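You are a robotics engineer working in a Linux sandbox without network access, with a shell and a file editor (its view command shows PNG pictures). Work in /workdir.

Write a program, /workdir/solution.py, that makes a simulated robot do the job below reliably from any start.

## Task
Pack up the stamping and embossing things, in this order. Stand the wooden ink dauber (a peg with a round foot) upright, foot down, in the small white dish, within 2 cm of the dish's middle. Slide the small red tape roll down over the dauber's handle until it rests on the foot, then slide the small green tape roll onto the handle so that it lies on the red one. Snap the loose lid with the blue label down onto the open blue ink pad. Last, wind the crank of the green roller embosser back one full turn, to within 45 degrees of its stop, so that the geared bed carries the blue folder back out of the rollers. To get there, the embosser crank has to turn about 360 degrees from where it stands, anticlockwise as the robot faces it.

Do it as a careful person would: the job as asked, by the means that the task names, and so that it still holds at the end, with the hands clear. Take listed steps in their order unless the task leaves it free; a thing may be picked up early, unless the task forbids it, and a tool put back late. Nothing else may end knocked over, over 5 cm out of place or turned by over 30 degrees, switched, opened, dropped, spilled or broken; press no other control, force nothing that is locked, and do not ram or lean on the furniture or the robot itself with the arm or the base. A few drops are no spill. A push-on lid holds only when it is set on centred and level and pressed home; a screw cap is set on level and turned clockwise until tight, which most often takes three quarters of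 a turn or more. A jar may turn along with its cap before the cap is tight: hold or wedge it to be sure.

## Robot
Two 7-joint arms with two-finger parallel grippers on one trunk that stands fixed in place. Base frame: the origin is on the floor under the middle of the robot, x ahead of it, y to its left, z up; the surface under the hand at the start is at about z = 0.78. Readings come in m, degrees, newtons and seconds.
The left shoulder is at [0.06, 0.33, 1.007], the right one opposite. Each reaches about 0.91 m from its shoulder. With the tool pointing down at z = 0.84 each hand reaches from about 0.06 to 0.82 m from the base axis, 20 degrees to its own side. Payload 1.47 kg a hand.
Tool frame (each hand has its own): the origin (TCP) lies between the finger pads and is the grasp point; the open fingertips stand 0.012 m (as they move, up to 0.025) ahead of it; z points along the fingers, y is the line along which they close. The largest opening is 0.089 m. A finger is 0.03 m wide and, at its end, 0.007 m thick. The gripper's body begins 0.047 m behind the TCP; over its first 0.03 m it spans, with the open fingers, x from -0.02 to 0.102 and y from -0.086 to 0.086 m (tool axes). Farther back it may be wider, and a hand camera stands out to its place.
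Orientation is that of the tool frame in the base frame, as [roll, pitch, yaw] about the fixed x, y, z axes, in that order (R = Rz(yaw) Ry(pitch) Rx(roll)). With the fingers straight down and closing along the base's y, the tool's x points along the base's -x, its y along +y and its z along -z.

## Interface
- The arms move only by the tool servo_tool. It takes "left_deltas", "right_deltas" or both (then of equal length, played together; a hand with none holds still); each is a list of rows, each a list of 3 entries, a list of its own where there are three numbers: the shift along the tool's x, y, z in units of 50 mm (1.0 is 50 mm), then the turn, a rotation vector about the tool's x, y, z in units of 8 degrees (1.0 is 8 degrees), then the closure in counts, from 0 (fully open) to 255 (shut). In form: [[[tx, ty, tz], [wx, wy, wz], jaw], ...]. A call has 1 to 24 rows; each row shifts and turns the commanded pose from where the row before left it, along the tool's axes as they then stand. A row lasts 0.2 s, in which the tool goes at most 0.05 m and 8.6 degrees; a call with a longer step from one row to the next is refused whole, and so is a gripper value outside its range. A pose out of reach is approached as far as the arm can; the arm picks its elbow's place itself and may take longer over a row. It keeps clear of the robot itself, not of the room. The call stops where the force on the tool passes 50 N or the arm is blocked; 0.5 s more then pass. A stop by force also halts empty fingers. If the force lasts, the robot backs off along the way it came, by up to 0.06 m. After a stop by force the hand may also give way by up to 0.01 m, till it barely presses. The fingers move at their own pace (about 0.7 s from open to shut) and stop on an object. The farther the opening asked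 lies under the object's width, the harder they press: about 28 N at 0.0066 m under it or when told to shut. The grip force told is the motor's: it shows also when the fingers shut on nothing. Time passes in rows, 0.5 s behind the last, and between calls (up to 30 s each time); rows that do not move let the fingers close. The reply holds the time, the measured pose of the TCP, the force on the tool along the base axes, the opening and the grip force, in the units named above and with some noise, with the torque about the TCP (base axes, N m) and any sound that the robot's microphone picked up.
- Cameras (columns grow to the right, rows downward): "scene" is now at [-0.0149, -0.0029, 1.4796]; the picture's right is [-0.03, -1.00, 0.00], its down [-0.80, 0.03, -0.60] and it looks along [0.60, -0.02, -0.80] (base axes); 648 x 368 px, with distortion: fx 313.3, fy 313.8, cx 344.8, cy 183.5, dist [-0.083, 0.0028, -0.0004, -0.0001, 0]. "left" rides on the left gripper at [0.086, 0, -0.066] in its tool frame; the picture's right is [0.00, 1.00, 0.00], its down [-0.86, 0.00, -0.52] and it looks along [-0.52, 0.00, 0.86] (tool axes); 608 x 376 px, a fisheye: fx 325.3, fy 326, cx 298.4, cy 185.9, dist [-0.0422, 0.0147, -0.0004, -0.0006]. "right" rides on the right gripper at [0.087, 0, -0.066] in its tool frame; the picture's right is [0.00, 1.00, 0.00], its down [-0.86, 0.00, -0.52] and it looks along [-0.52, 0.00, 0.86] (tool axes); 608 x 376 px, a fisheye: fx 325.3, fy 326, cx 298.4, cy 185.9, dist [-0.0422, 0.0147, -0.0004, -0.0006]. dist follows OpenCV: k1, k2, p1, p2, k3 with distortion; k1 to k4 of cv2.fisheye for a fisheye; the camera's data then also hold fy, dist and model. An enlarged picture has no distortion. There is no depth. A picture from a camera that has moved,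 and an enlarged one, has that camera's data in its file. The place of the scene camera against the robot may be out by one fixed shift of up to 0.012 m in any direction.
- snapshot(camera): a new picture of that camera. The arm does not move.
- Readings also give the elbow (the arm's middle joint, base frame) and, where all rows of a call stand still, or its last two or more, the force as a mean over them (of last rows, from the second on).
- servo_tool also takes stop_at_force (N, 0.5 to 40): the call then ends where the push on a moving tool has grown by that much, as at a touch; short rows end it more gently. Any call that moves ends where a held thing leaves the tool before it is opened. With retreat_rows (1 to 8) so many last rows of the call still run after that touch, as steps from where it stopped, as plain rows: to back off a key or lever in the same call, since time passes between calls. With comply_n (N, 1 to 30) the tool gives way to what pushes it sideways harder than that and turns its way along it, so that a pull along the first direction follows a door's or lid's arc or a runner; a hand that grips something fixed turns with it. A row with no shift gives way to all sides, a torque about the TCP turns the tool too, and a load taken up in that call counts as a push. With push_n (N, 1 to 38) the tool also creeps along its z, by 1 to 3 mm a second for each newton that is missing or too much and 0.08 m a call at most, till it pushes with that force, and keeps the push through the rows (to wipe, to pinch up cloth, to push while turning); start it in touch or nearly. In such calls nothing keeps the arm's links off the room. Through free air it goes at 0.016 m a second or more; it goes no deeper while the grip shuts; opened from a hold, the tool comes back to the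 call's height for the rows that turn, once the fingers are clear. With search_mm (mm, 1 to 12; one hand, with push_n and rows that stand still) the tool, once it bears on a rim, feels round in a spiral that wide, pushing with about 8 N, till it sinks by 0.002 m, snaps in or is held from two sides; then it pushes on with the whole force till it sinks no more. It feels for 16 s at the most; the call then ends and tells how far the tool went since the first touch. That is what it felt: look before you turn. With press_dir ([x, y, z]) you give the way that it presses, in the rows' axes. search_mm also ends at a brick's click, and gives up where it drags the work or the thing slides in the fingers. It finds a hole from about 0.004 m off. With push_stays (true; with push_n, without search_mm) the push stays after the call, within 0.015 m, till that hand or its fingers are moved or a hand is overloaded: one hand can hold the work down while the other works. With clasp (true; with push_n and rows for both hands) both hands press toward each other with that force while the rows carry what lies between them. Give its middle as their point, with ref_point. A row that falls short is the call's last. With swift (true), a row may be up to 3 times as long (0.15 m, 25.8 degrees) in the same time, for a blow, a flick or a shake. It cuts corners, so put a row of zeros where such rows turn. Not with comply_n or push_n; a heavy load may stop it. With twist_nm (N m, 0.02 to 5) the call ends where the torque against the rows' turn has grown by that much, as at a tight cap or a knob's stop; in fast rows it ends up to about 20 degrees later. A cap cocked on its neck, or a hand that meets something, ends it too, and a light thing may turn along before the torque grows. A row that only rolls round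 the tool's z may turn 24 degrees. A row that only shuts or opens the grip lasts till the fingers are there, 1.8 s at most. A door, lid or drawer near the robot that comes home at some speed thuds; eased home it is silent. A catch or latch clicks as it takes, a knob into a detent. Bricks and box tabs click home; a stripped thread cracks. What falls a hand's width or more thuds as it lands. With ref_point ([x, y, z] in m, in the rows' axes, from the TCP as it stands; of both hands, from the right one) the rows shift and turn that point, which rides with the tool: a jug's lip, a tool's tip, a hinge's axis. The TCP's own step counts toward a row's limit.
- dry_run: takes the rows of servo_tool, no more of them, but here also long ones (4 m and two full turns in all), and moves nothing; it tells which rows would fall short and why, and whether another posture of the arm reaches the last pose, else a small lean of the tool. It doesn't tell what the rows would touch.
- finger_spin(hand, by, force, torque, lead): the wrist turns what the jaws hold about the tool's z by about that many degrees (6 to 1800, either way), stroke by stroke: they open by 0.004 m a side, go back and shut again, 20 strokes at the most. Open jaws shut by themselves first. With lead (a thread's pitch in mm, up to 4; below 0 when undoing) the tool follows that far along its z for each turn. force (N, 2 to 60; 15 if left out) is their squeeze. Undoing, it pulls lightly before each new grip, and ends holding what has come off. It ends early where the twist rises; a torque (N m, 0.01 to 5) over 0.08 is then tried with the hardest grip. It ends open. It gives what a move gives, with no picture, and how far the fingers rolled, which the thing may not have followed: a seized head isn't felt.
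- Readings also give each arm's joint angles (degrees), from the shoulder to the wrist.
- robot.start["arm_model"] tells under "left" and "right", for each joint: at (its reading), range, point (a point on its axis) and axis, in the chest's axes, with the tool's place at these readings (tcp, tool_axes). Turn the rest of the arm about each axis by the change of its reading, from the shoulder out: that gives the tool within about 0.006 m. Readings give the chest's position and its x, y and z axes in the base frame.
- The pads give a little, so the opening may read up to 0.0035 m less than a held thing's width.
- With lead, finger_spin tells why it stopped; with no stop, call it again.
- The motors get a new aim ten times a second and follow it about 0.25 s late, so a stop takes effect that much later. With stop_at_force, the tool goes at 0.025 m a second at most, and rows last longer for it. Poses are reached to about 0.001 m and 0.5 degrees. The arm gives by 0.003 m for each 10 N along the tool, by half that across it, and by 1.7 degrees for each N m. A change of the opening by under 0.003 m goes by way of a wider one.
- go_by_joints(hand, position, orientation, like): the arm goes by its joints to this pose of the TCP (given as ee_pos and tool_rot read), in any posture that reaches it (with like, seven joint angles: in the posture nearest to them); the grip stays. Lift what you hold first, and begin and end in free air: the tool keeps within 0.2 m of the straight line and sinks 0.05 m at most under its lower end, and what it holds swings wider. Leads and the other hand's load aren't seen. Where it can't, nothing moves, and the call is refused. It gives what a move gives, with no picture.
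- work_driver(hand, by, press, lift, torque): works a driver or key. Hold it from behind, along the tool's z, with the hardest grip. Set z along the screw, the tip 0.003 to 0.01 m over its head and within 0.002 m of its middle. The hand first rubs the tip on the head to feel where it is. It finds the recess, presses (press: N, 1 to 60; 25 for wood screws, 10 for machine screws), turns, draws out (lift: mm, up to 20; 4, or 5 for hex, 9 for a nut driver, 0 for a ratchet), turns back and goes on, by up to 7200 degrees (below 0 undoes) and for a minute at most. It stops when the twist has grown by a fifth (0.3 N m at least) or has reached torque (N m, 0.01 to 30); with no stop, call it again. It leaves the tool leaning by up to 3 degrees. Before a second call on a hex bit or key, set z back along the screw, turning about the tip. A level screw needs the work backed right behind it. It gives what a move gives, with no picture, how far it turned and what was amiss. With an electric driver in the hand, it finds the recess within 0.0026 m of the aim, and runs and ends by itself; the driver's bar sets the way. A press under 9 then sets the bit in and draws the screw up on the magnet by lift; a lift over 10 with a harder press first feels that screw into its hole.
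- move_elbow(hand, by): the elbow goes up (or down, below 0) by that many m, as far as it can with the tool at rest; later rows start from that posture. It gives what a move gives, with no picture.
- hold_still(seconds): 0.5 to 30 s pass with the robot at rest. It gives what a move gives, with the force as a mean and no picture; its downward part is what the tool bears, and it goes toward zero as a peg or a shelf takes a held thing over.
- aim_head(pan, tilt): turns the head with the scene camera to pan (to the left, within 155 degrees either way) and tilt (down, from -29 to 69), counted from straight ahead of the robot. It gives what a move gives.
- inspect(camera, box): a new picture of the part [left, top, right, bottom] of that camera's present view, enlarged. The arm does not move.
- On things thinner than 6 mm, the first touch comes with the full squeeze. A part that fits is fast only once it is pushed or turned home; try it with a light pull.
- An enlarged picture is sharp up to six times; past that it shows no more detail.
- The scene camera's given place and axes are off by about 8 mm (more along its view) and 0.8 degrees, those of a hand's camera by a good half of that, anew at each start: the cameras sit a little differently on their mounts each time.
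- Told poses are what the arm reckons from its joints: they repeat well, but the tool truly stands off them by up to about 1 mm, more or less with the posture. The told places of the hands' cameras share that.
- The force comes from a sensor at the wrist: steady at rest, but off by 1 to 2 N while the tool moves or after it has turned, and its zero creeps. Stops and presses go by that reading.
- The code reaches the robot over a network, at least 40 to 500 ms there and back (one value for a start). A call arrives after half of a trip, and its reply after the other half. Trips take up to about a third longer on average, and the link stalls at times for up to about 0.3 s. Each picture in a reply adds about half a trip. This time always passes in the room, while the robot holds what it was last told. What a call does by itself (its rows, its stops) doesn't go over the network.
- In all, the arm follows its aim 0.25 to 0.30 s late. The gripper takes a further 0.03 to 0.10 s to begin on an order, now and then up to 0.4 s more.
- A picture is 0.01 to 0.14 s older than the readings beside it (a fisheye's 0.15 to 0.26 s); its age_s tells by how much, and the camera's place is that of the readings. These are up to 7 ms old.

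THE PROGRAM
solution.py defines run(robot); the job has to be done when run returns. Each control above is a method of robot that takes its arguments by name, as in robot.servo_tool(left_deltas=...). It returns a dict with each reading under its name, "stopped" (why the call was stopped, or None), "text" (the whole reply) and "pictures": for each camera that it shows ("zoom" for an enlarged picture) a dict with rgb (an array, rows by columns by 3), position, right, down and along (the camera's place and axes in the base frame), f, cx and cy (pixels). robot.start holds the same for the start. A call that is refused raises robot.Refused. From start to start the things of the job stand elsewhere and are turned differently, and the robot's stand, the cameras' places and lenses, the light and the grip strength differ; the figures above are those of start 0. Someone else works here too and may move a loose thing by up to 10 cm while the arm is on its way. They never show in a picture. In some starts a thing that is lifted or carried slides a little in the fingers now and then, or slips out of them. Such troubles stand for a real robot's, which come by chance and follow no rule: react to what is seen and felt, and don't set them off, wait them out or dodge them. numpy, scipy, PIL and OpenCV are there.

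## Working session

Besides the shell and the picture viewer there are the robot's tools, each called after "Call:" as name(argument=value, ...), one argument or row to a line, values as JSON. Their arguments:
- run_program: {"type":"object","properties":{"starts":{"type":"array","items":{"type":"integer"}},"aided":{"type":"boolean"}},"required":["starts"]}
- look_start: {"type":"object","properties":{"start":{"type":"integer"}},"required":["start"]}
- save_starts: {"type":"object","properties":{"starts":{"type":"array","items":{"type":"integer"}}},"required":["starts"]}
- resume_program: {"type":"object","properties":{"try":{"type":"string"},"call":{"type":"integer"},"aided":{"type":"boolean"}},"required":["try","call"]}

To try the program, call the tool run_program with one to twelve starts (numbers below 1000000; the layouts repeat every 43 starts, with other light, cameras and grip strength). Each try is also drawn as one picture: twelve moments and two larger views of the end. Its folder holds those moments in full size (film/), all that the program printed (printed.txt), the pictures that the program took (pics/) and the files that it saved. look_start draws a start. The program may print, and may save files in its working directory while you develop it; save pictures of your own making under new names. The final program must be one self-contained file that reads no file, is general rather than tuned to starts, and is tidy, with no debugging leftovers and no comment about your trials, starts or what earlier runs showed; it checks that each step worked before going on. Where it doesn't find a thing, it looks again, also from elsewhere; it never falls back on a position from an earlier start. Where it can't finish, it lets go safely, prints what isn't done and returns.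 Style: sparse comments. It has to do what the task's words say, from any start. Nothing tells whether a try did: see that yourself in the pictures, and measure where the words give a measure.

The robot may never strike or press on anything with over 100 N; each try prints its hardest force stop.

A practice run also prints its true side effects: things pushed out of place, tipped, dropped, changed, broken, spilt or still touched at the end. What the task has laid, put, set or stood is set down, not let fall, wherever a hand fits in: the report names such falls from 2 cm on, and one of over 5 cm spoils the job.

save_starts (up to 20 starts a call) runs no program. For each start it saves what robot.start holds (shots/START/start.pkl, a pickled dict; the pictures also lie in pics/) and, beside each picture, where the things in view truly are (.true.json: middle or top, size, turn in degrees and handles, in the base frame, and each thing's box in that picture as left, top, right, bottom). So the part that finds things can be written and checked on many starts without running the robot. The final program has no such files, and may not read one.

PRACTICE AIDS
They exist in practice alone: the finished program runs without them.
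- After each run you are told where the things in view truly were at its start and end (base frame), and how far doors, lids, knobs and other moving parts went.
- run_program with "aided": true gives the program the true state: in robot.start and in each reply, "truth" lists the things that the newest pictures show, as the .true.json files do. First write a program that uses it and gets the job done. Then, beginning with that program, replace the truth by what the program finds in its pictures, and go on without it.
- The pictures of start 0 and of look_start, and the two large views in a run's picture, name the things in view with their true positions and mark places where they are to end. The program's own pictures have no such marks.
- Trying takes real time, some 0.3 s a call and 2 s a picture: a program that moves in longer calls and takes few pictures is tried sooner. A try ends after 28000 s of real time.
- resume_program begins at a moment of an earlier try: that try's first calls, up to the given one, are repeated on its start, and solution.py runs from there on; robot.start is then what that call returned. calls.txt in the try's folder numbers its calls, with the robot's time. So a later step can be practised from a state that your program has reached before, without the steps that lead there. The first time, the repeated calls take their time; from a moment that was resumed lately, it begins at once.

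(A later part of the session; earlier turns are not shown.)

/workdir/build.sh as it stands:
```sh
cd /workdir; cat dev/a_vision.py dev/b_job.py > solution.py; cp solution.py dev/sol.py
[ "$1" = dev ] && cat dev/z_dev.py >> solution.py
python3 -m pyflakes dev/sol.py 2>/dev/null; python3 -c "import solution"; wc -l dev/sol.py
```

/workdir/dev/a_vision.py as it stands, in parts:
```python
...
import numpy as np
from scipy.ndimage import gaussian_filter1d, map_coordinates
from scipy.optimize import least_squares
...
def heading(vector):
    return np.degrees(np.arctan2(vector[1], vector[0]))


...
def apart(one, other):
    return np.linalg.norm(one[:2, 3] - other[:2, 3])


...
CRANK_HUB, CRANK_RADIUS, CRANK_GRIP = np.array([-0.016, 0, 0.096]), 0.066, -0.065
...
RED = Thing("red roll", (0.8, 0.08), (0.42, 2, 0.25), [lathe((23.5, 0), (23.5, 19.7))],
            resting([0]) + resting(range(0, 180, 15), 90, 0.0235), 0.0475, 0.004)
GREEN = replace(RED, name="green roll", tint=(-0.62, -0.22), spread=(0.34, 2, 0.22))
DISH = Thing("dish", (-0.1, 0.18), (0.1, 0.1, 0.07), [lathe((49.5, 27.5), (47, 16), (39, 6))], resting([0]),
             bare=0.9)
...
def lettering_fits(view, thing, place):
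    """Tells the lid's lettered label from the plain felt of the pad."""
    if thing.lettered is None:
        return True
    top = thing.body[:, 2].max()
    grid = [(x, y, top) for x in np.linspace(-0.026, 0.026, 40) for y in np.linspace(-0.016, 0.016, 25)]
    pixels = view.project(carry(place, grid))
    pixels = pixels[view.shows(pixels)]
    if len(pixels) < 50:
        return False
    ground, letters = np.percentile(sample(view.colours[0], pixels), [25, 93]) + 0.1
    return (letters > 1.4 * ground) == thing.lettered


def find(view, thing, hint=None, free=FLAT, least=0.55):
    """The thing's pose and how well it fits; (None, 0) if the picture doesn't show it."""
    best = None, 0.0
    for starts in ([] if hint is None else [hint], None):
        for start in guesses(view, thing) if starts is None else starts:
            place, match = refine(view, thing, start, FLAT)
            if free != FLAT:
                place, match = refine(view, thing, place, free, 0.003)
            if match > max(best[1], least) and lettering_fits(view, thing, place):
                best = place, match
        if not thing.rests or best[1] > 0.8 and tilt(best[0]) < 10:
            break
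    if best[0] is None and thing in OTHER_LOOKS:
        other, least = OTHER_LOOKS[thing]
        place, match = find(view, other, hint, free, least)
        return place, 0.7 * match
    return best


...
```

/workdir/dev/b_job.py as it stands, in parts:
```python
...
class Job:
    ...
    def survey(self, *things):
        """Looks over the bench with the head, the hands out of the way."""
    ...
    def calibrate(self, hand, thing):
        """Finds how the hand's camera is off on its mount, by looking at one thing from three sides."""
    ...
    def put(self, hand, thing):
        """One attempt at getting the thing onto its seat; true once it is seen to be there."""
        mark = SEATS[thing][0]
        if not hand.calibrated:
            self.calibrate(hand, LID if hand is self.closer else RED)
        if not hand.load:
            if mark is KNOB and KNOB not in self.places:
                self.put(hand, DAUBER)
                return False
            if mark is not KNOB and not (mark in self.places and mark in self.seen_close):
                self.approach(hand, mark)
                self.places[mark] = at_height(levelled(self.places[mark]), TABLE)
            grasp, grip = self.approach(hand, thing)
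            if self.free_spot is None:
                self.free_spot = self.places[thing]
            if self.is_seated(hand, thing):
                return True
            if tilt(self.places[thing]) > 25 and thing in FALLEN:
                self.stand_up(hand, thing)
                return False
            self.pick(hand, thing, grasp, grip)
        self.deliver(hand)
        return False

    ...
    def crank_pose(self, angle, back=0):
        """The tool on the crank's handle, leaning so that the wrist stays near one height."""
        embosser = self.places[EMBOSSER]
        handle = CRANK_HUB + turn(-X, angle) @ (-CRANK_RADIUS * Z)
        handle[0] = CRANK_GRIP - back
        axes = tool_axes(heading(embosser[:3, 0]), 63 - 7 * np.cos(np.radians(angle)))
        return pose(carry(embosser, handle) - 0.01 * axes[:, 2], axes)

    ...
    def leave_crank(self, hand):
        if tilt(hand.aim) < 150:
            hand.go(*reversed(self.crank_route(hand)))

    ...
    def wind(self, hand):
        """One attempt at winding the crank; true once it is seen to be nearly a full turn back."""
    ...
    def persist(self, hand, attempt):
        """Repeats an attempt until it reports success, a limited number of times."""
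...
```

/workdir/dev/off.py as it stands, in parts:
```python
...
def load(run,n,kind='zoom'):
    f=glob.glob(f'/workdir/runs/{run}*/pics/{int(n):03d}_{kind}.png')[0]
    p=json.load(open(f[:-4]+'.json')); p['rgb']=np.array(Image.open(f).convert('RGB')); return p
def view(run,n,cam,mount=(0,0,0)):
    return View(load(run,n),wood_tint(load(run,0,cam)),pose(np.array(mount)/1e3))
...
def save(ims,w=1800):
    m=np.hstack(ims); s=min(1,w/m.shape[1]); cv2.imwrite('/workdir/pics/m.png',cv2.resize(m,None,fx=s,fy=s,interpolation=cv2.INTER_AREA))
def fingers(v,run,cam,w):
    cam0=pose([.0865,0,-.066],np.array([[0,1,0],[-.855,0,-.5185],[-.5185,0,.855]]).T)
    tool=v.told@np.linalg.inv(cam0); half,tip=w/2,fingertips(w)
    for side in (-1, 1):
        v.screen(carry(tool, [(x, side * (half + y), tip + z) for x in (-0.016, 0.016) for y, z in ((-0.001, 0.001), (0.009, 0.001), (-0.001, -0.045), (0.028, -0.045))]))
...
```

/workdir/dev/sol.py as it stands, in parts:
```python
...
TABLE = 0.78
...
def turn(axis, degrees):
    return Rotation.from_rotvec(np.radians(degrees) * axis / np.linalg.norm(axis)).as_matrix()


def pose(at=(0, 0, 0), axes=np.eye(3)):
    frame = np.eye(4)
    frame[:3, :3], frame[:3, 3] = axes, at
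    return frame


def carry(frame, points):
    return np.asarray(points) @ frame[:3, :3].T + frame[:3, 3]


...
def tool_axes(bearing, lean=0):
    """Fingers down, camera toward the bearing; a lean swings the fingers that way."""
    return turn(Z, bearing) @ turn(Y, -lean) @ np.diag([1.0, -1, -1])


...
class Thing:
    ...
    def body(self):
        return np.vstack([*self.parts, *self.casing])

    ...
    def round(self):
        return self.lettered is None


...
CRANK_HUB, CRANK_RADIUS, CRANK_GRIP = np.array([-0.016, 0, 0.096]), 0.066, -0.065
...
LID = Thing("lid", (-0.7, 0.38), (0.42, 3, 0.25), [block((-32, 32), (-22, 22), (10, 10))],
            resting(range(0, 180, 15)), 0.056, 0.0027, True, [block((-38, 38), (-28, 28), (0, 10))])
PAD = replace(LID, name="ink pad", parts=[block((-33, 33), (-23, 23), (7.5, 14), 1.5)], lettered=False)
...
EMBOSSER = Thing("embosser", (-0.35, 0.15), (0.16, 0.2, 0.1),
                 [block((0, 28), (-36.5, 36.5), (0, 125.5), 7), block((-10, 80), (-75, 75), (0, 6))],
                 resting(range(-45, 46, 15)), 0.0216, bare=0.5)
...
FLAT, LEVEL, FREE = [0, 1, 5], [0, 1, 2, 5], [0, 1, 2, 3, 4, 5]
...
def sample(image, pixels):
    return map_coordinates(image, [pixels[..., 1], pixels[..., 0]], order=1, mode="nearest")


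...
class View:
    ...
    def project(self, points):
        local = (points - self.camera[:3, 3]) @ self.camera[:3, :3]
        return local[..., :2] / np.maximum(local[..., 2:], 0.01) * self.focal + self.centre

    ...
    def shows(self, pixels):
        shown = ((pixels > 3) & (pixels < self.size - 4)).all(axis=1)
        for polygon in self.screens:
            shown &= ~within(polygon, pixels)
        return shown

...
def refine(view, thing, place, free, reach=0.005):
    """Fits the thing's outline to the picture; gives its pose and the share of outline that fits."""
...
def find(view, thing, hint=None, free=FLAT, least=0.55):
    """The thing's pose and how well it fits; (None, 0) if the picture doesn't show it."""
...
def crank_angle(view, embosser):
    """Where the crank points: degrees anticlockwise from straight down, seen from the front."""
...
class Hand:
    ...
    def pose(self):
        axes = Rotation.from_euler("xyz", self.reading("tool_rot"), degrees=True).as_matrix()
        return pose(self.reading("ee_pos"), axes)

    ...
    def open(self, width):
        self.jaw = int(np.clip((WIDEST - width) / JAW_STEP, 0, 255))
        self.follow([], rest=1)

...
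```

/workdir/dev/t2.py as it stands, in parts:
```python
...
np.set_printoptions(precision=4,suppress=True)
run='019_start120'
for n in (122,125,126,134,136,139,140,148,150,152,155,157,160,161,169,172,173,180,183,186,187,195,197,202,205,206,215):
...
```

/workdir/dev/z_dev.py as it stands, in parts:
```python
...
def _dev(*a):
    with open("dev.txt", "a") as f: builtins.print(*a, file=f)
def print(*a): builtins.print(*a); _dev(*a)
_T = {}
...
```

```bash
cd /workdir/dev; cat > t4.py <<'E'
from off import *
import pickle
np.set_printoptions(precision=1,suppress=True,linewidth=200)
s=pickle.load(open('../shots/0/start.pkl','rb')); m=s['arm_model']['left']
P=np.array(m['point']); A=np.array(m['axis']); tcp=np.array(m['tcp'])
up=np.linalg.norm(P[3]-P[1]); fore=np.linalg.norm(P[4]-P[3]); print(up,fore)
off=np.linalg.norm((P[6]-P[5])[:2]); L=(P[5]-tcp)[2]; print(off,L)
S=np.array([.06,.33,1.007])
def margin(T):
    c=T[:3,3]-L*T[:3,2]; d=S-c; z=d@T[:3,2]; r=np.linalg.norm(d-z*T[:3,2])
    return (up+fore-np.hypot(abs(r-off),z))*1e3
def cp(E,angle,lean,yaw=0,grip=-0.065,deep=0.01):
    h=CRANK_HUB+turn(-X,angle)@(-CRANK_RADIUS*Z); h[0]=grip
    ax=tool_axes(yaw,lean); return pose(np.array(E)+h-deep*ax[:,2],ax)
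angles=np.arange(0,360,30)
for name,E in (('34',(.961,.08,.78)),('15',(.961,.13,.78)),('10',(.961,.18,.78)),('21',(.911,.08,.78))):
    print(name,np.array([margin(cp(E,a,63-7*np.cos(np.radians(a)))) for a in angles]))
E=(.961,.08,.78)
for lean in (50,56,63,70,77,85):
    for yaw in (0,-8,-15):
        print(lean,yaw,np.array([margin(cp(E,a,lean,yaw)) for a in angles]))
E
python3 t4.py; grep -l "" ../runs/01[2-8]*/dev.txt | while read f; do echo $f; grep "servo_tool left" $f | tail -7 | cut -c1-170; done | head -90
```

```text
0.29764801359995674 0.35109606947386923
0.07600276310766604 0.2468
34 [16.7  7.6  4.   6.8 15.4 27.3 39.4 48.3 51.8 49.  40.5 28.7]
15 [31.  24.1 22.  25.4 33.4 43.7 53.6 60.3 62.3 59.  51.2 41. ]
10 [42.3 37.4 36.9 40.8 48.1 56.9 64.5 69.1 69.6 65.8 58.7 50.1]
21 [ 63.1  53.4  49.4  52.1  61.   73.7  86.5  96.1 100.   97.1  88.3  75.9]
50 0 [10.  -0.4 -7.5 -9.7 -6.2  2.2 13.4 24.5 32.3 34.4 30.3 21.2]
50 -8 [13.9  4.4 -1.9 -3.4  0.1  8.1 18.5 28.7 35.7 37.4 33.2 24.5]
50 -15 [15.2  6.3  0.6 -0.6  3.  10.5 20.3 29.7 36.2 37.7 33.6 25.3]
56 0 [16.7  6.8  0.6 -0.4  4.2 13.3 24.8 35.6 42.4 43.1 37.7 27.9]
56 -8 [19.8 10.8  5.7  5.4 10.2 19.  29.7 39.5 45.4 45.7 40.1 30.5]
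56 -15 [20.6 12.2  7.7  7.8 12.7 21.2 31.3 40.4 45.9 45.9 40.4 31. ]
63 0 [20.8 11.6  6.6  6.8 12.6 22.5 34.2 44.3 49.8 49.  42.2 31.8]
63 -8 [22.  14.  10.2 11.4 17.5 27.2 38.1 47.2 51.8 50.3 43.1 32.6]
63 -15 [21.8 14.  10.9 12.8 19.2 28.8 39.2 47.8 52.  50.3 43.1 32.4]
70 0 [21.9 13.5  9.4 10.7 17.3 27.8 39.4 48.6 52.8 50.6 43.  32.6]
70 -8 [20.3 13.4 10.8 13.3 20.4 30.6 41.4 49.7 52.7 49.4 40.9 30.1]
70 -15 [17.3 10.6  9.1 12.5 20.3 30.8 41.5 49.6 52.5 49.2 40.1 28.1]
77 0 [22.  13.9 10.3 12.2 19.4 30.1 41.3 49.7 52.8 49.8 42.3 32.3]
77 -8 [18.3 12.   9.9 12.7 20.1 30.3 40.5 47.5 48.9 44.3 35.8 26.7]
77 -15 [ 9.4  4.8  4.2  8.4 16.8 27.6 38.2 45.6 47.5 42.9 32.4 18.5]
85 0 [21.9 13.5  9.9 12.2 19.8 30.6 41.6 49.5 52.3 49.8 42.7 32.6]
85 -8 [20.6 13.3 10.3 12.6 19.5 28.9 38.  43.9 45.5 43.8 38.5 29.9]
85 -15 [17.7  9.9  6.3  7.6 13.3 21.4 29.1 34.8 41.6 42.2 36.8 27.7]
../runs/012_start0/dev.txt
  [132] servo_tool left [0.4685, -0.0526, 0.8982] F [-0.1, 0.1, -0.6] w 0.056 28.4 J [  4  28  47 101 -23  61  21] ['the left forearm leant on something, up to 74', 'the 
  [135] servo_tool left [0.5286, -0.2055, 0.8978] F [0.3, 0.2, -0.6] w 0.056 28.6 J [ 42  69  34  24 -32  90   8] ['the arm is stretched; short by 0.028 m and 2.']
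  [137] servo_tool left [0.533, -0.2139, 0.8464] F [0.2, 0.0, -0.6] w 0.056 28.1 J [ 42  72  30  26 -29  85   8] ['the arm is stretched; short by 0.031 m and 2.']
  [140] servo_tool left [0.5322, -0.214, 0.8503] F [0.3, 0.3, -0.7] w 0.056 27.1 J [ 43  73  30  23 -29  86   7] ['the arm is stretched; short by 0.04 m and 2.0']
  [141] servo_tool left [0.5314, -0.2148, 0.8501] F [-0.3, 0.0, -0.5] w 0.056 27.9 J [ 45  75  29  19 -28  88   6] ['the arm is stretched; short by 0.039 m and 2.']
  [144] servo_tool left [0.5313, -0.2156, 0.8497] F [-0.3, 0.0, -0.3] w 0.056 27.8 J [ 44  74  29  21 -28  87   6] ['the arm is stretched; short by 0.039 m and 2.']
  [145] servo_tool left [0.5312, -0.2157, 0.8502] F [0.1, -0.5, 0.1] w 0.056 27.5 J [ 44  74  29  21 -28  87   6] ['the arm is stretched; short by 0.039 m and 2.']
../runs/013_start1/dev.txt
  [157] servo_tool left [0.8858, 0.1347, 0.932] F [0.2, 0.0, 0.3] w 0.0218 2.8 J [ 36  66 -36  69  20 -14  18] ['the held thing left the tool; the commanded p']
  [158] servo_tool left [0.8866, 0.1475, 0.9405] F [1.0, 1.4, 1.2] w 0.0218 2.8 J [ 36  65 -36  70  19 -15  18] ['the held thing left the tool; the commanded p']
  [159] servo_tool left [0.8861, 0.2136, 0.9345] F [0.8, 0.0, -1.9] w 0.0218 3.1 J [ 25  59 -24  76   9 -21  16] []
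  [160] servo_tool left [0.8867, 0.2445, 0.8783] F [-1.1, 2.2, 0.3] w 0.0218 2.9 J [ 16  59 -15  75   1 -12  14] []
  [161] servo_tool left [0.8867, 0.244, 0.8696] F [1.4, 1.4, -2.1] w 0.0218 2.3 J [ 16  60 -16  74   2 -10  14] ['the held thing left the tool; the commanded p']
  [162] servo_tool left [0.8881, 0.2404, 0.8536] F [0.9, 0.5, -1.8] w 0.0218 2.9 J [ 16  61 -14  71   1  -6  14] ['the held thing left the tool; the commanded p']
  [163] servo_tool left [0.8882, 0.1893, 0.8183] F [1.4, 0.9, -0.3] w 0.0218 2.5 J [ 22  68 -19  64   4  -1  19] []
../runs/013_start32/dev.txt
  [132] servo_tool left [0.7064, 0.1803, 0.8525] F [-0.6, -0.2, 0.2] w 0.0499 0.1 J [ 31  39 -11 119  28 -35  -5] ['the left forearm leant on something, up to 9 ']
  [138] servo_tool left [0.7137, 0.1772, 0.8467] F [-0.6, -0.1, 0.0] w 0.0499 0.0 J [ 32  40 -11 117  28 -32  -5] ['the left forearm leant on something, up to 60', 'the a
  [145] servo_tool left [0.7243, 0.1803, 0.8508] F [-0.4, -0.1, 0.3] w 0.0499 0.1 J [ 31  41 -12 115  28 -32  -5] ['the left forearm leant on something, up to 19', 'the a
  [146] servo_tool left [0.7065, 0.1794, 0.8499] F [-0.6, -0.1, 0.2] w 0.0499 0.1 J [ 32  39 -11 119  29 -34  -5] ['the left forearm leant on something, up to 8 ']
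  [152] servo_tool left [0.7134, 0.1763, 0.8488] F [-0.2, 0.0, -0.2] w 0.0499 0.2 J [ 32  40 -11 117  29 -33  -5] ['the left forearm leant on something, up to 21', 'the a
  [159] servo_tool left [0.7246, 0.1791, 0.8492] F [-0.2, -0.4, 0.4] w 0.0499 0.0 J [ 31  41 -12 114  28 -31  -6] ['the left forearm leant on something, up to 17', 'the a
  [160] servo_tool left [0.7065, 0.1794, 0.8502] F [-0.4, 0.1, 0.2] w 0.0499 0.0 J [ 32  39 -11 119  28 -33  -6] ['the left forearm leant on something, up to 10']
../runs/014_start32/dev.txt
  [35] servo_tool left [0.7859, 0.2272, 0.9327] F [-5.1, -1.1, 2.7] w 0.0215 26.7 J [-109  -92   92  100  144   34  -57] E [0.2  0.07 1.  ] []
  [36] servo_tool left [0.7872, 0.2459, 0.8749] F [-2.5, 0.7, 3.6] w 0.0215 27.2 J [-112  -93   95   98  142   37  -56] E [0.22 0.08 0.99] []
  [37] servo_tool left [0.7873, 0.2193, 0.8222] F [-3.0, 9.3, -4.0] w 0.0215 26.7 J [-112  -94   99   93  134   33  -49] E [0.22 0.08 0.98] []
  [38] servo_tool left [0.7877, 0.1975, 0.8139] F [-0.5, 6.6, -6.9] w 0.0215 26.8 J [-112  -94  100   91  131   32  -46] E [0.22 0.08 0.98] []
  [39] servo_tool left [0.7877, 0.1972, 0.8138] F [-0.5, 6.3, -6.8] w 0.0215 26.5 J [-112  -94  100   91  131   32  -46] E [0.22 0.08 0.98] []
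  [40] servo_tool left [0.7878, 0.1969, 0.814] F [-0.7, 5.5, -7.3] w 0.0215 27.2 J [-112  -94  100   91  131   32  -46] E [0.22 0.08 0.98] []
  [41] servo_tool left [0.7878, 0.1966, 0.814] F [-0.1, 5.7, -7.1] w 0.0215 26.7 J [-112  -94  100   91  131   32  -46] E [0.22 0.08 0.98] []
../runs/015_start3/dev.txt
  [44] servo_tool left [0.7882, 0.1478, 0.8207] F [-4.9, 4.0, -1.6] w 0.0216 28.3 J [-109  -96   99   87  126   29  -36] E [0.2  0.07 0.97] []
  [45] servo_tool left [0.788, 0.1476, 0.8206] F [-5.1, 4.2, -1.6] w 0.0216 27.8 J [-109  -96   99   87  126   29  -36] E [0.2  0.07 0.97] []
  [46] servo_tool left [0.788, 0.1474, 0.8205] F [-4.5, 3.8, -1.7] w 0.0216 27.6 J [-109  -96   99   87  126   29  -36] E [0.2  0.07 0.97] []
  [47] servo_tool left [0.7881, 0.1471, 0.8204] F [-3.5, 3.8, -2.0] w 0.0216 28.0 J [-109  -96   99   87  126   29  -36] E [0.2  0.07 0.97] []
  [48] servo_tool left [0.7882, 0.1469, 0.8203] F [-3.5, 3.7, -2.0] w 0.0216 27.6 J [-109  -96   99   87  126   29  -36] E [0.2  0.07 0.97] []
  [49] servo_tool left [0.7883, 0.1467, 0.8203] F [-4.1, 2.7, -1.6] w 0.0216 27.7 J [-109  -96   99   87  126   29  -36] E [0.2  0.07 0.97] []
  [50] servo_tool left [0.7883, 0.1464, 0.8202] F [-4.4, 2.6, -2.0] w 0.0216 28.4 J [-109  -96   99   87  126   29  -36] E [0.21 0.07 0.97] []
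../runs/017_start44/dev.txt
  [187] servo_tool left [0.4713, 0.1003, 0.8129] F [0.4, -0.1, 0.4] w 0.0559 27.5 J [ 14  14  15 127  -6  39 -57] E [0.18 0.29 1.28] ['the force on the tool changed by as
  [205] servo_tool left [0.8874, 0.1241, 0.8448] F [1.7, 2.1, -2.1] w 0.0216 9.4 J [ 165  -87 -107   57 -135   42   72] E [0.36 0.36 1.01] []
  [206] servo_tool left [0.8859, 0.1193, 0.9117] F [2.8, -3.7, -0.6] w 0.0216 9.4 J [ 162  -80 -107   63 -139   42   79] E [0.35 0.37 1.04] []
  [207] servo_tool left [0.8857, 0.1778, 0.9477] F [-3.6, -1.2, 2.8] w 0.0221 9.8 J [ 153  -77 -106   70 -142   39   81] E [0.34 0.41 1.06] []
  [208] servo_tool left [0.8871, 0.2369, 0.9091] F [-2.0, -0.4, 0.1] w 0.0216 10.0 J [ 148  -79 -108   70 -139   34   76] E [0.33 0.44 1.05] []
  [209] servo_tool left [0.8877, 0.2393, 0.8426] F [-1.3, 3.2, -0.4] w 0.0216 8.3 J [ 151  -83 -111   65 -132   33   70] E [0.34 0.43 1.02] []
  [210] servo_tool left [0.8878, 0.1935, 0.8113] F [2.4, 2.0, -1.7] w 0.0216 8.8 J [ 158  -87 -111   59 -129   37   68] E [0.35 0.39 1.  ] []
../runs/017_start45/dev.txt
  [141] servo_tool left [0.4213, 0.0956, 0.8121] F [0.1, 0.1, 0.6] w 0.0568 25.8 J [  6   7  30 140 -31  33 -27] E [0.14 0.3  1.29] ['the force on the tool changed by as 
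  [159] servo_tool left [0.8361, 0.1249, 0.8466] F [1.1, 2.3, -0.5] w 0.0216 5.3 J [-119  -92  103   72  114   21  -30] E [0.25 0.1  0.99] []
  [160] servo_tool left [0.835, 0.1203, 0.9118] F [-1.1, -2.9, -1.0] w 0.0216 6.2 J [-116  -89   99   75  120   19  -36] E [0.24 0.09 1.  ] []
  [161] servo_tool left [0.835, 0.179, 0.9474] F [-1.0, -1.4, 2.5] w 0.0219 6.8 J [-116  -89   94   82  134   24  -50] E [0.24 0.09 1.01] []
  [162] servo_tool left [0.8352, 0.2367, 0.9144] F [0.0, -2.1, 0.3] w 0.0216 6.4 J [-120  -90   95   85  140   30  -57] E [0.25 0.1  1.  ] []
  [163] servo_tool left [0.8355, 0.2407, 0.8482] F [-0.9, 2.7, -0.1] w 0.0216 5.7 J [-122  -92   99   82  134   31  -52] E [0.26 0.11 0.99] []
  [164] servo_tool left [0.8358, 0.1935, 0.8152] F [-1.5, 1.3, -2.5] w 0.0216 5.8 J [-122  -93  102   76  125   28  -42] E [0.26 0.11 0.98] []
../runs/017_start46/dev.txt
../runs/017_start49/dev.txt
  [142] servo_tool left [0.471, 0.1501, 0.8139] F [0.0, 0.0, -0.2] w 0.056 27.1 J [  0  11  23 132  -7  38 -61] E [0.16 0.31 1.28] ['the force on the tool changed by as m
  [160] servo_tool left [0.887, 0.1744, 0.8464] F [1.9, 2.5, -2.0] w 0.0216 9.2 J [ 157  -87 -105   63 -136   40   71] E [0.35 0.4  1.01] []
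  [161] servo_tool left [0.8859, 0.1699, 0.9136] F [1.1, -3.5, -0.8] w 0.0221 9.6 J [ 154  -81 -105   68 -141   40   78] E [0.34 0.41 1.04] []
  [162] servo_tool left [0.8855, 0.228, 0.9491] F [-1.5, -2.2, 3.5] w 0.0221 9.6 J [ 146  -79 -104   72 -144   36   79] E [0.33 0.45 1.05] []
  [163] servo_tool left [0.8869, 0.2877, 0.9113] F [-0.6, -1.9, 0.6] w 0.0216 9.0 J [ 142  -81 -105   71 -140   31   73] E [0.32 0.47 1.04] []
  [164] servo_tool left [0.8874, 0.2895, 0.8453] F [-1.2, 2.7, 0.1] w 0.0216 8.7 J [ 145  -85 -109   66 -132   30   66] E [0.33 0.46 1.02] []
  [165] servo_tool left [0.8878, 0.2428, 0.8122] F [2.1, 1.5, -3.4] w 0.0216 9.1 J [ 152  -88 -109   62 -130   34   65] E [0.34 0.43 1.  ] []
../runs/017_start50/dev.txt
../runs/017_start64/dev.txt
../runs/018_start45/dev.txt
../runs/018_start46/dev.txt
../runs/018_start49/dev.txt
../runs/018_start50/dev.txt
  [37] servo_tool left [0.4706, 0.198, 0.8138] F [-0.2, 0.1, -0.2] w 0.0562 28.0 J [  3   8  15 136  -4  36 -70] E [0.15 0.31 1.29] ['snap', 'the force on the tool change
  [38] servo_tool left [0.4716, 0.1974, 0.8134] F [0.2, 0.1, 0.2] w 0.0562 28.0 J [  3   8  15 136  -4  36 -70] E [0.15 0.31 1.29] ['the force on the tool changed by as m
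../runs/018_start64/dev.txt
```

```bash
cd /workdir/dev; cat y_crank.py; cat > t5.py <<'E'
from off import *
run='019_start120'
v=view(run,280,'left'); P,m=find(v,EMBOSSER,pose((.961,.08,TABLE)),LEVEL); a=crank_angle(v,P); print(a)
im=load(run,280)['rgb'][...,::-1].copy(); k=2; im=cv2.resize(im,None,fx=k,fy=k,interpolation=cv2.INTER_CUBIC)
h=CRANK_HUB+turn(-X,a)@(-CRANK_RADIUS*Z)
for x in (-.035,-.045,-.055,-.065,-.075,-.085):
    pts=[(x,h[1]+s*.0108,h[2]) for s in(-1,1)]
    u=v.project(carry(P,pts))*k+.5
    for q in u: cv2.circle(im,tuple(map(int,q)),3,(0,0,255),-1)
    cv2.putText(im,str(x),tuple(map(int,u[0]+[15,4])),0,.5,(0,255,255),1)
cv2.imwrite('/workdir/pics/m.png',im[500:,400:])
E
python3 t5.py
cat > t6.py <<'E'
from off import *
import re
D={88:(.54,-.03),92:(.59,.02),93:(.59,.07),94:(.49,-.08),96:(.59,-.03),97:(.54,-.08),99:(.54,.07),101:(.59,-.08),107:(.54,-.13),120:(.59,-.13)}
def measures(view,thing,place):
    top = thing.body[:, 2].max()
    xs,ys=np.meshgrid(np.linspace(-0.026, 0.026, 40),np.linspace(-0.016, 0.016, 25))
    px=view.project(carry(place,np.c_[xs.ravel(),ys.ravel(),np.full(1000,top)]))
    sh=view.shows(px)
    if sh.sum()<50: return None
    red=sample(view.colours[0],px)+0.1
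    g,l=np.percentile(red[sh],[25,93])
    op=cv2.morphologyEx(red.reshape(25,40).astype(np.float32),cv2.MORPH_OPEN,np.ones((11,11),np.uint8)).ravel()
    return l/g, np.percentile((red/op)[sh],90), sh.sum()
rows=[]
for s,(x,y) in D.items():
    run=f'019_start{s}'
    for f in sorted(glob.glob(f'/workdir/runs/{run}/pics/*_zoom.json')):
        n=int(os.path.basename(f)[:3]); j=json.load(open(f)); p=np.array(j['position'])
        cam='scene' if p[2]>1.4 else 'left'
        if cam=='left' and (n<95 or np.hypot(p[0]-(x-.12),p[1]-(y+.2))>.2): continue
        v=view(run,n,cam)
        if cam=='left': fingers(v,run,'left',.082)
        for th,h in ((LID,(x-.12,y+.26)),(PAD,(x-.12,y+.13))):
            H=pose((*h,TABLE),turn(Z,-90))
            if not v.shows(v.project(H[None,:3,3]))[0]: continue
            P,m=refine(v,th,H,FLAT,0.012)
            if cam=='left' and m>0.2: P,m=refine(v,th,P,LEVEL,.003)
            if m>.55:
                r=measures(v,th,P)
                if r: rows.append((th.name,cam,s,n,round(m,2),*np.round(r,2)))
for r in sorted(rows,key=lambda r:(r[0],r[1],r[6])): print(*r)
E
time python3 t6.py > t6.out; wc -l t6.out; grep "^ink pad left" t6.out | tail -22; grep "^ink pad scene" t6.out | tail -14; grep "^lid left" t6.out | head -8; grep "^lid scene" t6.out | head -8
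```

```text
def _work(self):
    c = self.closer
    self.survey(LID, PAD, EMBOSSER)
    self.calibrate(c, LID)
    self.approach(c, PAD)
    _T["all"] = True
    _dev(self.persist(c, lambda: self.wind(c)))
    self.leave_crank(c)
    return []
Job.work = _work
29.5
191 t6.out
ink pad left 94 114 1.0 1.67 1.12 1000.0
ink pad left 94 126 0.98 1.69 1.12 1000.0
ink pad left 94 125 0.99 1.67 1.14 1000.0
ink pad left 96 153 0.66 4.55 1.14 1000.0
ink pad left 96 129 0.7 1.64 1.15 1000.0
ink pad left 94 113 0.99 1.69 1.16 1000.0
ink pad left 101 162 0.71 1.62 1.16 1000.0
ink pad left 120 206 0.67 4.37 1.16 1000.0
ink pad left 96 118 0.71 1.63 1.17 1000.0
ink pad left 99 133 0.67 4.39 1.17 1000.0
ink pad left 92 133 0.67 4.37 1.18 1000.0
ink pad left 101 174 0.71 1.6 1.18 1000.0
ink pad left 93 130 0.67 4.67 1.22 1000.0
ink pad left 93 139 0.78 5.36 5.02 1000.0
ink pad left 107 144 0.77 5.33 5.05 1000.0
ink pad left 94 157 0.77 5.75 5.19 1000.0
ink pad left 97 147 0.78 5.58 5.27 1000.0
ink pad left 101 204 0.91 5.91 5.32 1000.0
ink pad left 88 157 0.78 5.83 5.34 1000.0
ink pad left 92 142 0.77 5.68 5.41 1000.0
ink pad left 96 162 0.78 6.19 5.76 1000.0
ink pad left 120 215 0.99 6.42 5.89 1000.0
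ink pad scene 96 126 1.0 1.07 1.05 1000.0
ink pad scene 96 137 1.0 1.07 1.05 1000.0
ink pad scene 99 10 1.0 1.08 1.05 1000.0
ink pad scene 101 10 1.0 1.08 1.05 1000.0
ink pad scene 120 13 1.0 1.08 1.05 1000.0
ink pad scene 120 195 1.0 1.08 1.05 1000.0
ink pad scene 93 10 1.0 1.07 1.06 1000.0
ink pad scene 93 13 1.0 1.09 1.06 1000.0
ink pad scene 96 13 1.0 1.09 1.06 1000.0
ink pad scene 97 112 1.0 1.08 1.06 1000.0
ink pad scene 107 10 1.0 1.09 1.06 1000.0
ink pad scene 107 120 1.0 1.11 1.06 1000.0
ink pad scene 93 15 1.0 1.08 1.07 1000.0
ink pad scene 97 10 1.0 1.11 1.08 1000.0
lid left 101 152 0.65 1.43 1.04 1000.0
lid left 96 107 0.74 1.68 1.16 1000.0
lid left 120 150 0.57 1.74 1.17 1000.0
lid left 92 109 0.66 2.96 1.59 1000.0
lid left 93 107 0.71 3.99 1.92 1000.0
lid left 99 110 0.74 3.57 2.12 1000.0
lid left 94 114 0.96 2.42 2.33 1000.0
lid left 94 126 0.98 2.44 2.39 1000.0
lid scene 120 13 1.0 2.42 2.37 1000.0
lid scene 93 13 0.95 2.55 2.42 1000.0
lid scene 96 13 0.98 2.46 2.43 1000.0
lid scene 99 13 0.98 2.43 2.45 1000.0
lid scene 92 13 0.98 2.53 2.49 1000.0
lid scene 120 10 1.0 2.59 2.51 1000.0
lid scene 101 13 0.95 2.52 2.52 1000.0
lid scene 120 134 1.0 2.6 2.57 1000.0
real	0m27.201s
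user	0m25.970s
sys	0m1.340s
```

View /workdir/pics/m.png

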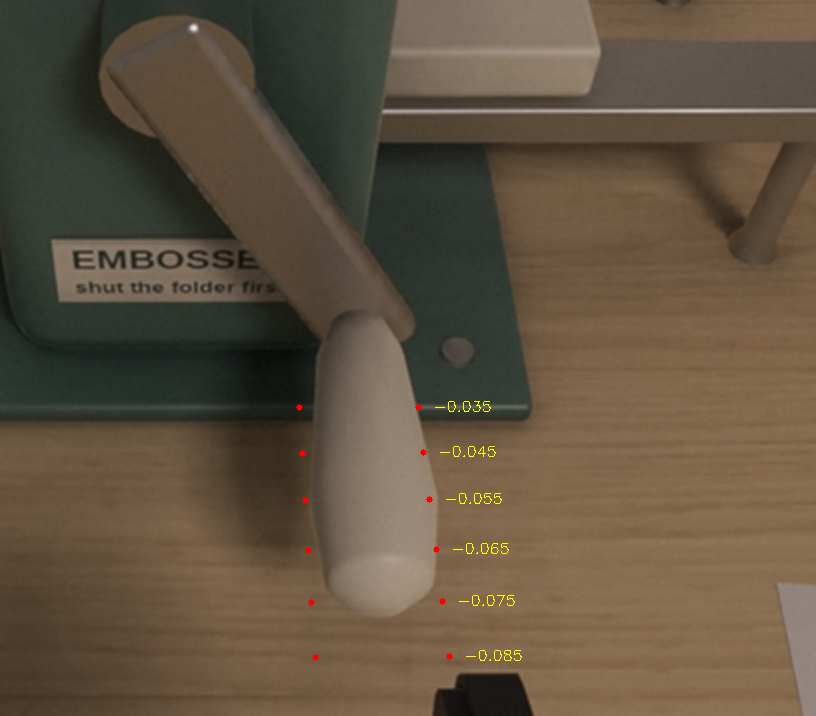

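```bash
cd /workdir; cp solution.py dev/v019.py; python3 - <<'E'
import re
a=open('dev/a_vision.py').read()
old=a[a.index("    pixels = view.project(carry(place, grid))\n"):a.index("def find(")]
new='''    pixels = view.project(carry(place, grid))
    shown, red = view.shows(pixels), sample(view.colours[0], pixels) + 0.1
    if shown.sum() < 50:
        return False
    # The felt is compared with its close surroundings only, since a shadow may lie across it.
    ground = np.percentile(red[shown], 25) if thing.lettered else grey_opening(red.reshape(40, 25), 11).ravel()
    return (np.percentile((red / ground)[shown], 93) > 1.4) == thing.lettered


'''
a=a.replace(old,new).replace("import gaussian_filter1d, map_coordinates","import gaussian_filter1d, grey_opening, map_coordinates")
open('dev/a_vision.py','w').write(a)
b=open('dev/b_job.py').read()
b=b.replace('''            self.calibrate(hand, LID if hand is self.closer else RED)
''','''            targets = (LID, PAD) if hand is self.closer else (RED, GREEN)
            self.calibrate(hand, min(targets, key=lambda target: self.misses[target]))
''')
b=b.replace('''        """The tool on the crank's handle, leaning so that the wrist stays near one height."""
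        embosser = self.places[EMBOSSER]
        handle = CRANK_HUB + turn(-X, angle) @ (-CRANK_RADIUS * Z)
        handle[0] = CRANK_GRIP - back
        axes = tool_axes(heading(embosser[:3, 0]), 63 - 7 * np.cos(np.radians(angle)))
''','''        """The tool on the crank's handle; near the end of the arm's reach it lies flatter and holds less deep."""
        embosser = self.places[EMBOSSER]
        far = np.clip((apart(embosser, pose(self.closer.shoulder)) - 0.918) / 0.014, 0, 1)
        handle = CRANK_HUB + turn(-X, angle) @ (-CRANK_RADIUS * Z)
        handle[0] = CRANK_GRIP - back - 0.007 * far
        axes = tool_axes(heading(embosser[:3, 0]), 63 + 7 * far - (7 - 3 * far) * np.cos(np.radians(angle)))
''')
open('dev/b_job.py','w').write(b)
E
sh build.sh dev
cat > dev/y_crank.py <<'E'

def _work(self):
    c = self.closer
    self.survey(LID, PAD, EMBOSSER, DISH)
    self.calibrate(c, PAD)
    _T["all"] = True
    global ATTEMPTS
    ATTEMPTS = 4
    _dev(self.persist(c, lambda: self.wind(c)))
    self.leave_crank(c)
    return []
Job.work = _work
E
cat dev/y_crank.py >> solution.py; python3 -c "import solution"; grep -nE "^\s*while " solution.py
```

```text
992 dev/sol.py
```

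Call:
run_program(
  starts=[120,36,15],
  aided=true,
)

```text
start 120: the program ran to its end; ended at 106 s after 53 calls; force stops 0; side effects: none; picture: runs/020_start120/film.png
truly, at the start (base frame, m): ink dauber middle [0.55, -0.28, 0.816], turned -90.0 degrees; bead dish top [0.59, -0.13, 0.784], turned -90.0 degrees; washi tape roll middle [0.42, -0.17, 0.79], turned -90.0 degrees; washi tape roll middle [0.42, -0.33, 0.79], turned -90.0 degrees; ink pad middle [0.47, 0.0, 0.787], turned -90.0 degrees; embosser crank middle [0.933, 0.08, 0.835], turned to 360.2 degrees (shut 0.0, open 1080.0); filming light switch middle [0.55, 0.031, 1.257], slid to -0.0 (shut 0.0, open 0.01); ink pad lid middle [0.47, 0.13, 0.785], turned -90.0 degrees
truly, at the end (base frame, m): ink dauber middle [0.55, -0.28, 0.816], turned -90.0 degrees; bead dish top [0.59, -0.13, 0.784], turned -90.0 degrees; washi tape roll middle [0.42, -0.17, 0.79], turned -90.0 degrees; washi tape roll middle [0.42, -0.33, 0.79], turned -90.0 degrees; ink pad middle [0.47, 0.0, 0.787], turned -90.0 degrees; embosser crank middle [0.933, 0.089, 0.836], turned to 12.6 degrees (shut 0.0, open 1080.0); ink pad lid middle [0.47, 0.13, 0.785], turned -90.0 degrees; card offcut middle [0.662, 0.174, 0.784], turned -88.0 degrees; card offcut middle [0.661, 0.15, 0.784], turned -92.0 degrees; scrap tray middle [0.664, 0.14, 0.792], turned -95.0 degrees; card offcut middle [0.659, 0.126, 0.784], turned -96.0 degrees; card offcut middle [0.657, 0.102, 0.784], turned -101.0 degrees; card panel middle [0.74, 0.216, 0.78], turned -81.0 degrees; wax pick middle [0.687, -0.487, 0.79], turned 99.0 degrees; card insert middle [0.77, 0.335, 0.78], turned -90.0 degrees
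truly, parts that move: embosser crank turns from 0 (shut) to 1080 (open) degrees: 360.2 at the start, 12.6 to 362.9 on the way, 12.6 at the end; filming light switch slides from 0 (shut) to 10 (open) mm: -0 at the start, -0 to -0 on the way, -0 at the end; embossing folder turns from 0 (shut) to 115 (open) degrees: -0 at the start, -0 to -0 on the way, -0 at the end; embosser bed slides from 0 (shut) to 194 (open) mm: 64.7 at the start, 2.3 to 65.2 on the way, 2.3 at the end; punch lever turns from 0 (shut) to 16 (open) degrees: -0 at the start, -0 to -0 on the way, -0 at the end
Setback: the left hand does not reach that far.
All steps are done.

start 36: the program ran to its end; ended at 147 s after 76 calls; force stops 0; side effects: none; picture: runs/020_start36/film.png
truly, at the start (base frame, m): ink dauber middle [0.55, -0.28, 0.816], turned -90.0 degrees; bead dish top [0.59, -0.13, 0.784], turned -90.0 degrees; washi tape roll middle [0.42, -0.17, 0.79], turned -90.0 degrees; washi tape roll middle [0.42, -0.33, 0.79], turned -90.0 degrees; ink pad middle [0.47, 0.0, 0.787], turned -90.0 degrees; embosser crank middle [0.933, 0.08, 0.835], turned to 360.2 degrees (shut 0.0, open 1080.0); filming light switch middle [0.55, 0.031, 1.257], slid to -0.0 (shut 0.0, open 0.01); ink pad lid middle [0.47, 0.13, 0.785], turned -90.0 degrees; sorting dish middle [0.59, -0.13, 0.794], turned -90.0 degrees; card offcut middle [0.625, 0.094, 0.784], turned -95.0 degrees; scrap tray middle [0.625, 0.13, 0.792], turned -90.0 degrees; card offcut middle [0.625, 0.118, 0.784], turned -91.0 degrees; card offcut middle [0.625, 0.142, 0.784], turned -87.0 degrees; card offcut middle [0.625, 0.166, 0.784], turned -83.0 degrees
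truly, at the end (base frame, m): ink dauber middle [0.55, -0.28, 0.816], turned -90.0 degrees; bead dish top [0.59, -0.13, 0.784], turned -90.0 degrees; washi tape roll middle [0.42, -0.17, 0.79], turned -90.0 degrees; washi tape roll middle [0.42, -0.33, 0.79], turned -90.0 degrees; ink pad middle [0.47, 0.0, 0.787], turned -90.0 degrees; embosser crank middle [0.933, 0.09, 0.836], turned to 13.9 degrees (shut 0.0, open 1080.0); ink pad lid middle [0.47, 0.13, 0.785], turned -90.0 degrees; card offcut middle [0.619, 0.125, 0.784], turned -92.0 degrees; card offcut middle [0.618, 0.103, 0.784], turned -91.0 degrees; card offcut middle [0.618, 0.08, 0.784], turned -92.0 degrees; scrap tray middle [0.632, 0.097, 0.792], turned -91.0 degrees; card offcut middle [0.617, 0.055, 0.784], turned -91.0 degrees; card panel middle [0.749, 0.222, 0.78], turned -82.0 degrees; wax pick middle [0.687, -0.487, 0.79], turned 99.0 degrees; card insert middle [0.77, 0.335, 0.78], turned -90.0 degrees
truly, parts that move: embosser crank turns from 0 (shut) to 1080 (open) degrees: 360.2 at the start, 13.9 to 362.6 on the way, 13.9 at the end; filming light switch slides from 0 (shut) to 10 (open) mm: -0 at the start, -0 to -0 on the way, -0 at the end; embossing folder turns from 0 (shut) to 115 (open) degrees: -0 at the start, -0 to -0 on the way, -0 at the end; embosser bed slides from 0 (shut) to 194 (open) mm: 64.7 at the start, 2.5 to 65.1 on the way, 2.5 at the end; punch lever turns from 0 (shut) to 16 (open) degrees: -0 at the start, -0 to -0 on the way, -0 at the end
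Setback: the left hand does not reach that far.
Setback: stopped in row 7 (left hand): the held thing left the tool; the commanded pose is now the measured one.
Setback: stopped in row 6 (left hand): the force on the tool changed by as much as was asked; the commanded pose now lies on the row's line, as far along as the tool got.
All steps are done.

start 15: the program ran to its end; ended at 40 s after 24 calls; force stops 0; side effects: none; picture: runs/020_start15/film.png
truly, at the start (base frame, m): ink dauber middle [0.55, -0.23, 0.816], turned -90.0 degrees; bead dish top [0.59, -0.08, 0.784], turned -90.0 degrees; washi tape roll middle [0.42, -0.12, 0.79], turned -90.0 degrees; washi tape roll middle [0.42, -0.28, 0.79], turned -90.0 degrees; ink pad middle [0.47, 0.05, 0.787], turned -90.0 degrees; embosser crank middle [0.933, 0.13, 0.835], turned to 360.2 degrees (shut 0.0, open 1080.0); filming light switch middle [0.55, 0.081, 1.257], slid to -0.0 (shut 0.0, open 0.01); ink pad lid middle [0.47, 0.18, 0.785], turned -90.0 degrees; scrap tray middle [0.625, 0.18, 0.792], turned -90.0 degrees; card offcut middle [0.625, 0.144, 0.784], turned -95.0 degrees; card offcut middle [0.625, 0.168, 0.784], turned -91.0 degrees; card offcut middle [0.625, 0.192, 0.784], turned -87.0 degrees; card offcut middle [0.625, 0.216, 0.784], turned -83.0 degrees
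truly, at the end (base frame, m): ink dauber middle [0.55, -0.23, 0.816], turned -90.0 degrees; bead dish top [0.59, -0.08, 0.784], turned -90.0 degrees; washi tape roll middle [0.42, -0.12, 0.79], turned -90.0 degrees; washi tape roll middle [0.42, -0.28, 0.79], turned -90.0 degrees; ink pad middle [0.47, 0.05, 0.787], turned -90.0 degrees; embosser crank middle [0.933, 0.13, 0.835], turned to 360.2 degrees (shut 0.0, open 1080.0); ink pad lid middle [0.47, 0.18, 0.785], turned -90.0 degrees; sorting dish middle [0.59, -0.08, 0.794], turned -90.0 degrees; card offcut middle [0.625, 0.144, 0.784], turned -95.0 degrees; card offcut middle [0.625, 0.168, 0.784], turned -91.0 degrees; scrap tray middle [0.625, 0.18, 0.792], turned -90.0 degrees; card offcut middle [0.625, 0.192, 0.784], turned -87.0 degrees; card offcut middle [0.625, 0.216, 0.784], turned -83.0 degrees; card panel middle [0.71, 0.26, 0.78], turned -93.0 degrees; card strip middle [0.865, 0.0, 0.78], turned -94.0 degrees; card panel middle [0.81, 0.26, 0.78], turned -86.0 degrees
truly, parts that move: embosser crank turns from 0 (shut) to 1080 (open) degrees: 360.2 at the start, 360.2 to 360.2 on the way, 360.2 at the end; filming light switch slides from 0 (shut) to 10 (open) mm: -0 at the start, -0 to -0 on the way, -0 at the end
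Traceback (most recent call last):
  File "solution.py", line 1057, in run
    try: _run(_Spy(robot))
         ~~~~^^^^^^^^^^^^^
  File "solution.py", line 991, in run
    left = Job(robot).work()
  File "solution.py", line 1063, in _work
    self.calibrate(c, PAD)
    ~~~~~~~~~~~~~~^^^^^^^^
  File "solution.py", line 1041, in _calibrate
    _cal(self, hand, thing); _dev("  mount", np.round(hand.mount[:3, 3] * 1e3, 1))
    ~~~~^^^^^^^^^^^^^^^^^^^
  File "solution.py", line 630, in calibrate
    raise Setback(f"the views of the {thing.name} disagree")
<run_path>.Setback: the views of the ink pad disagree
```

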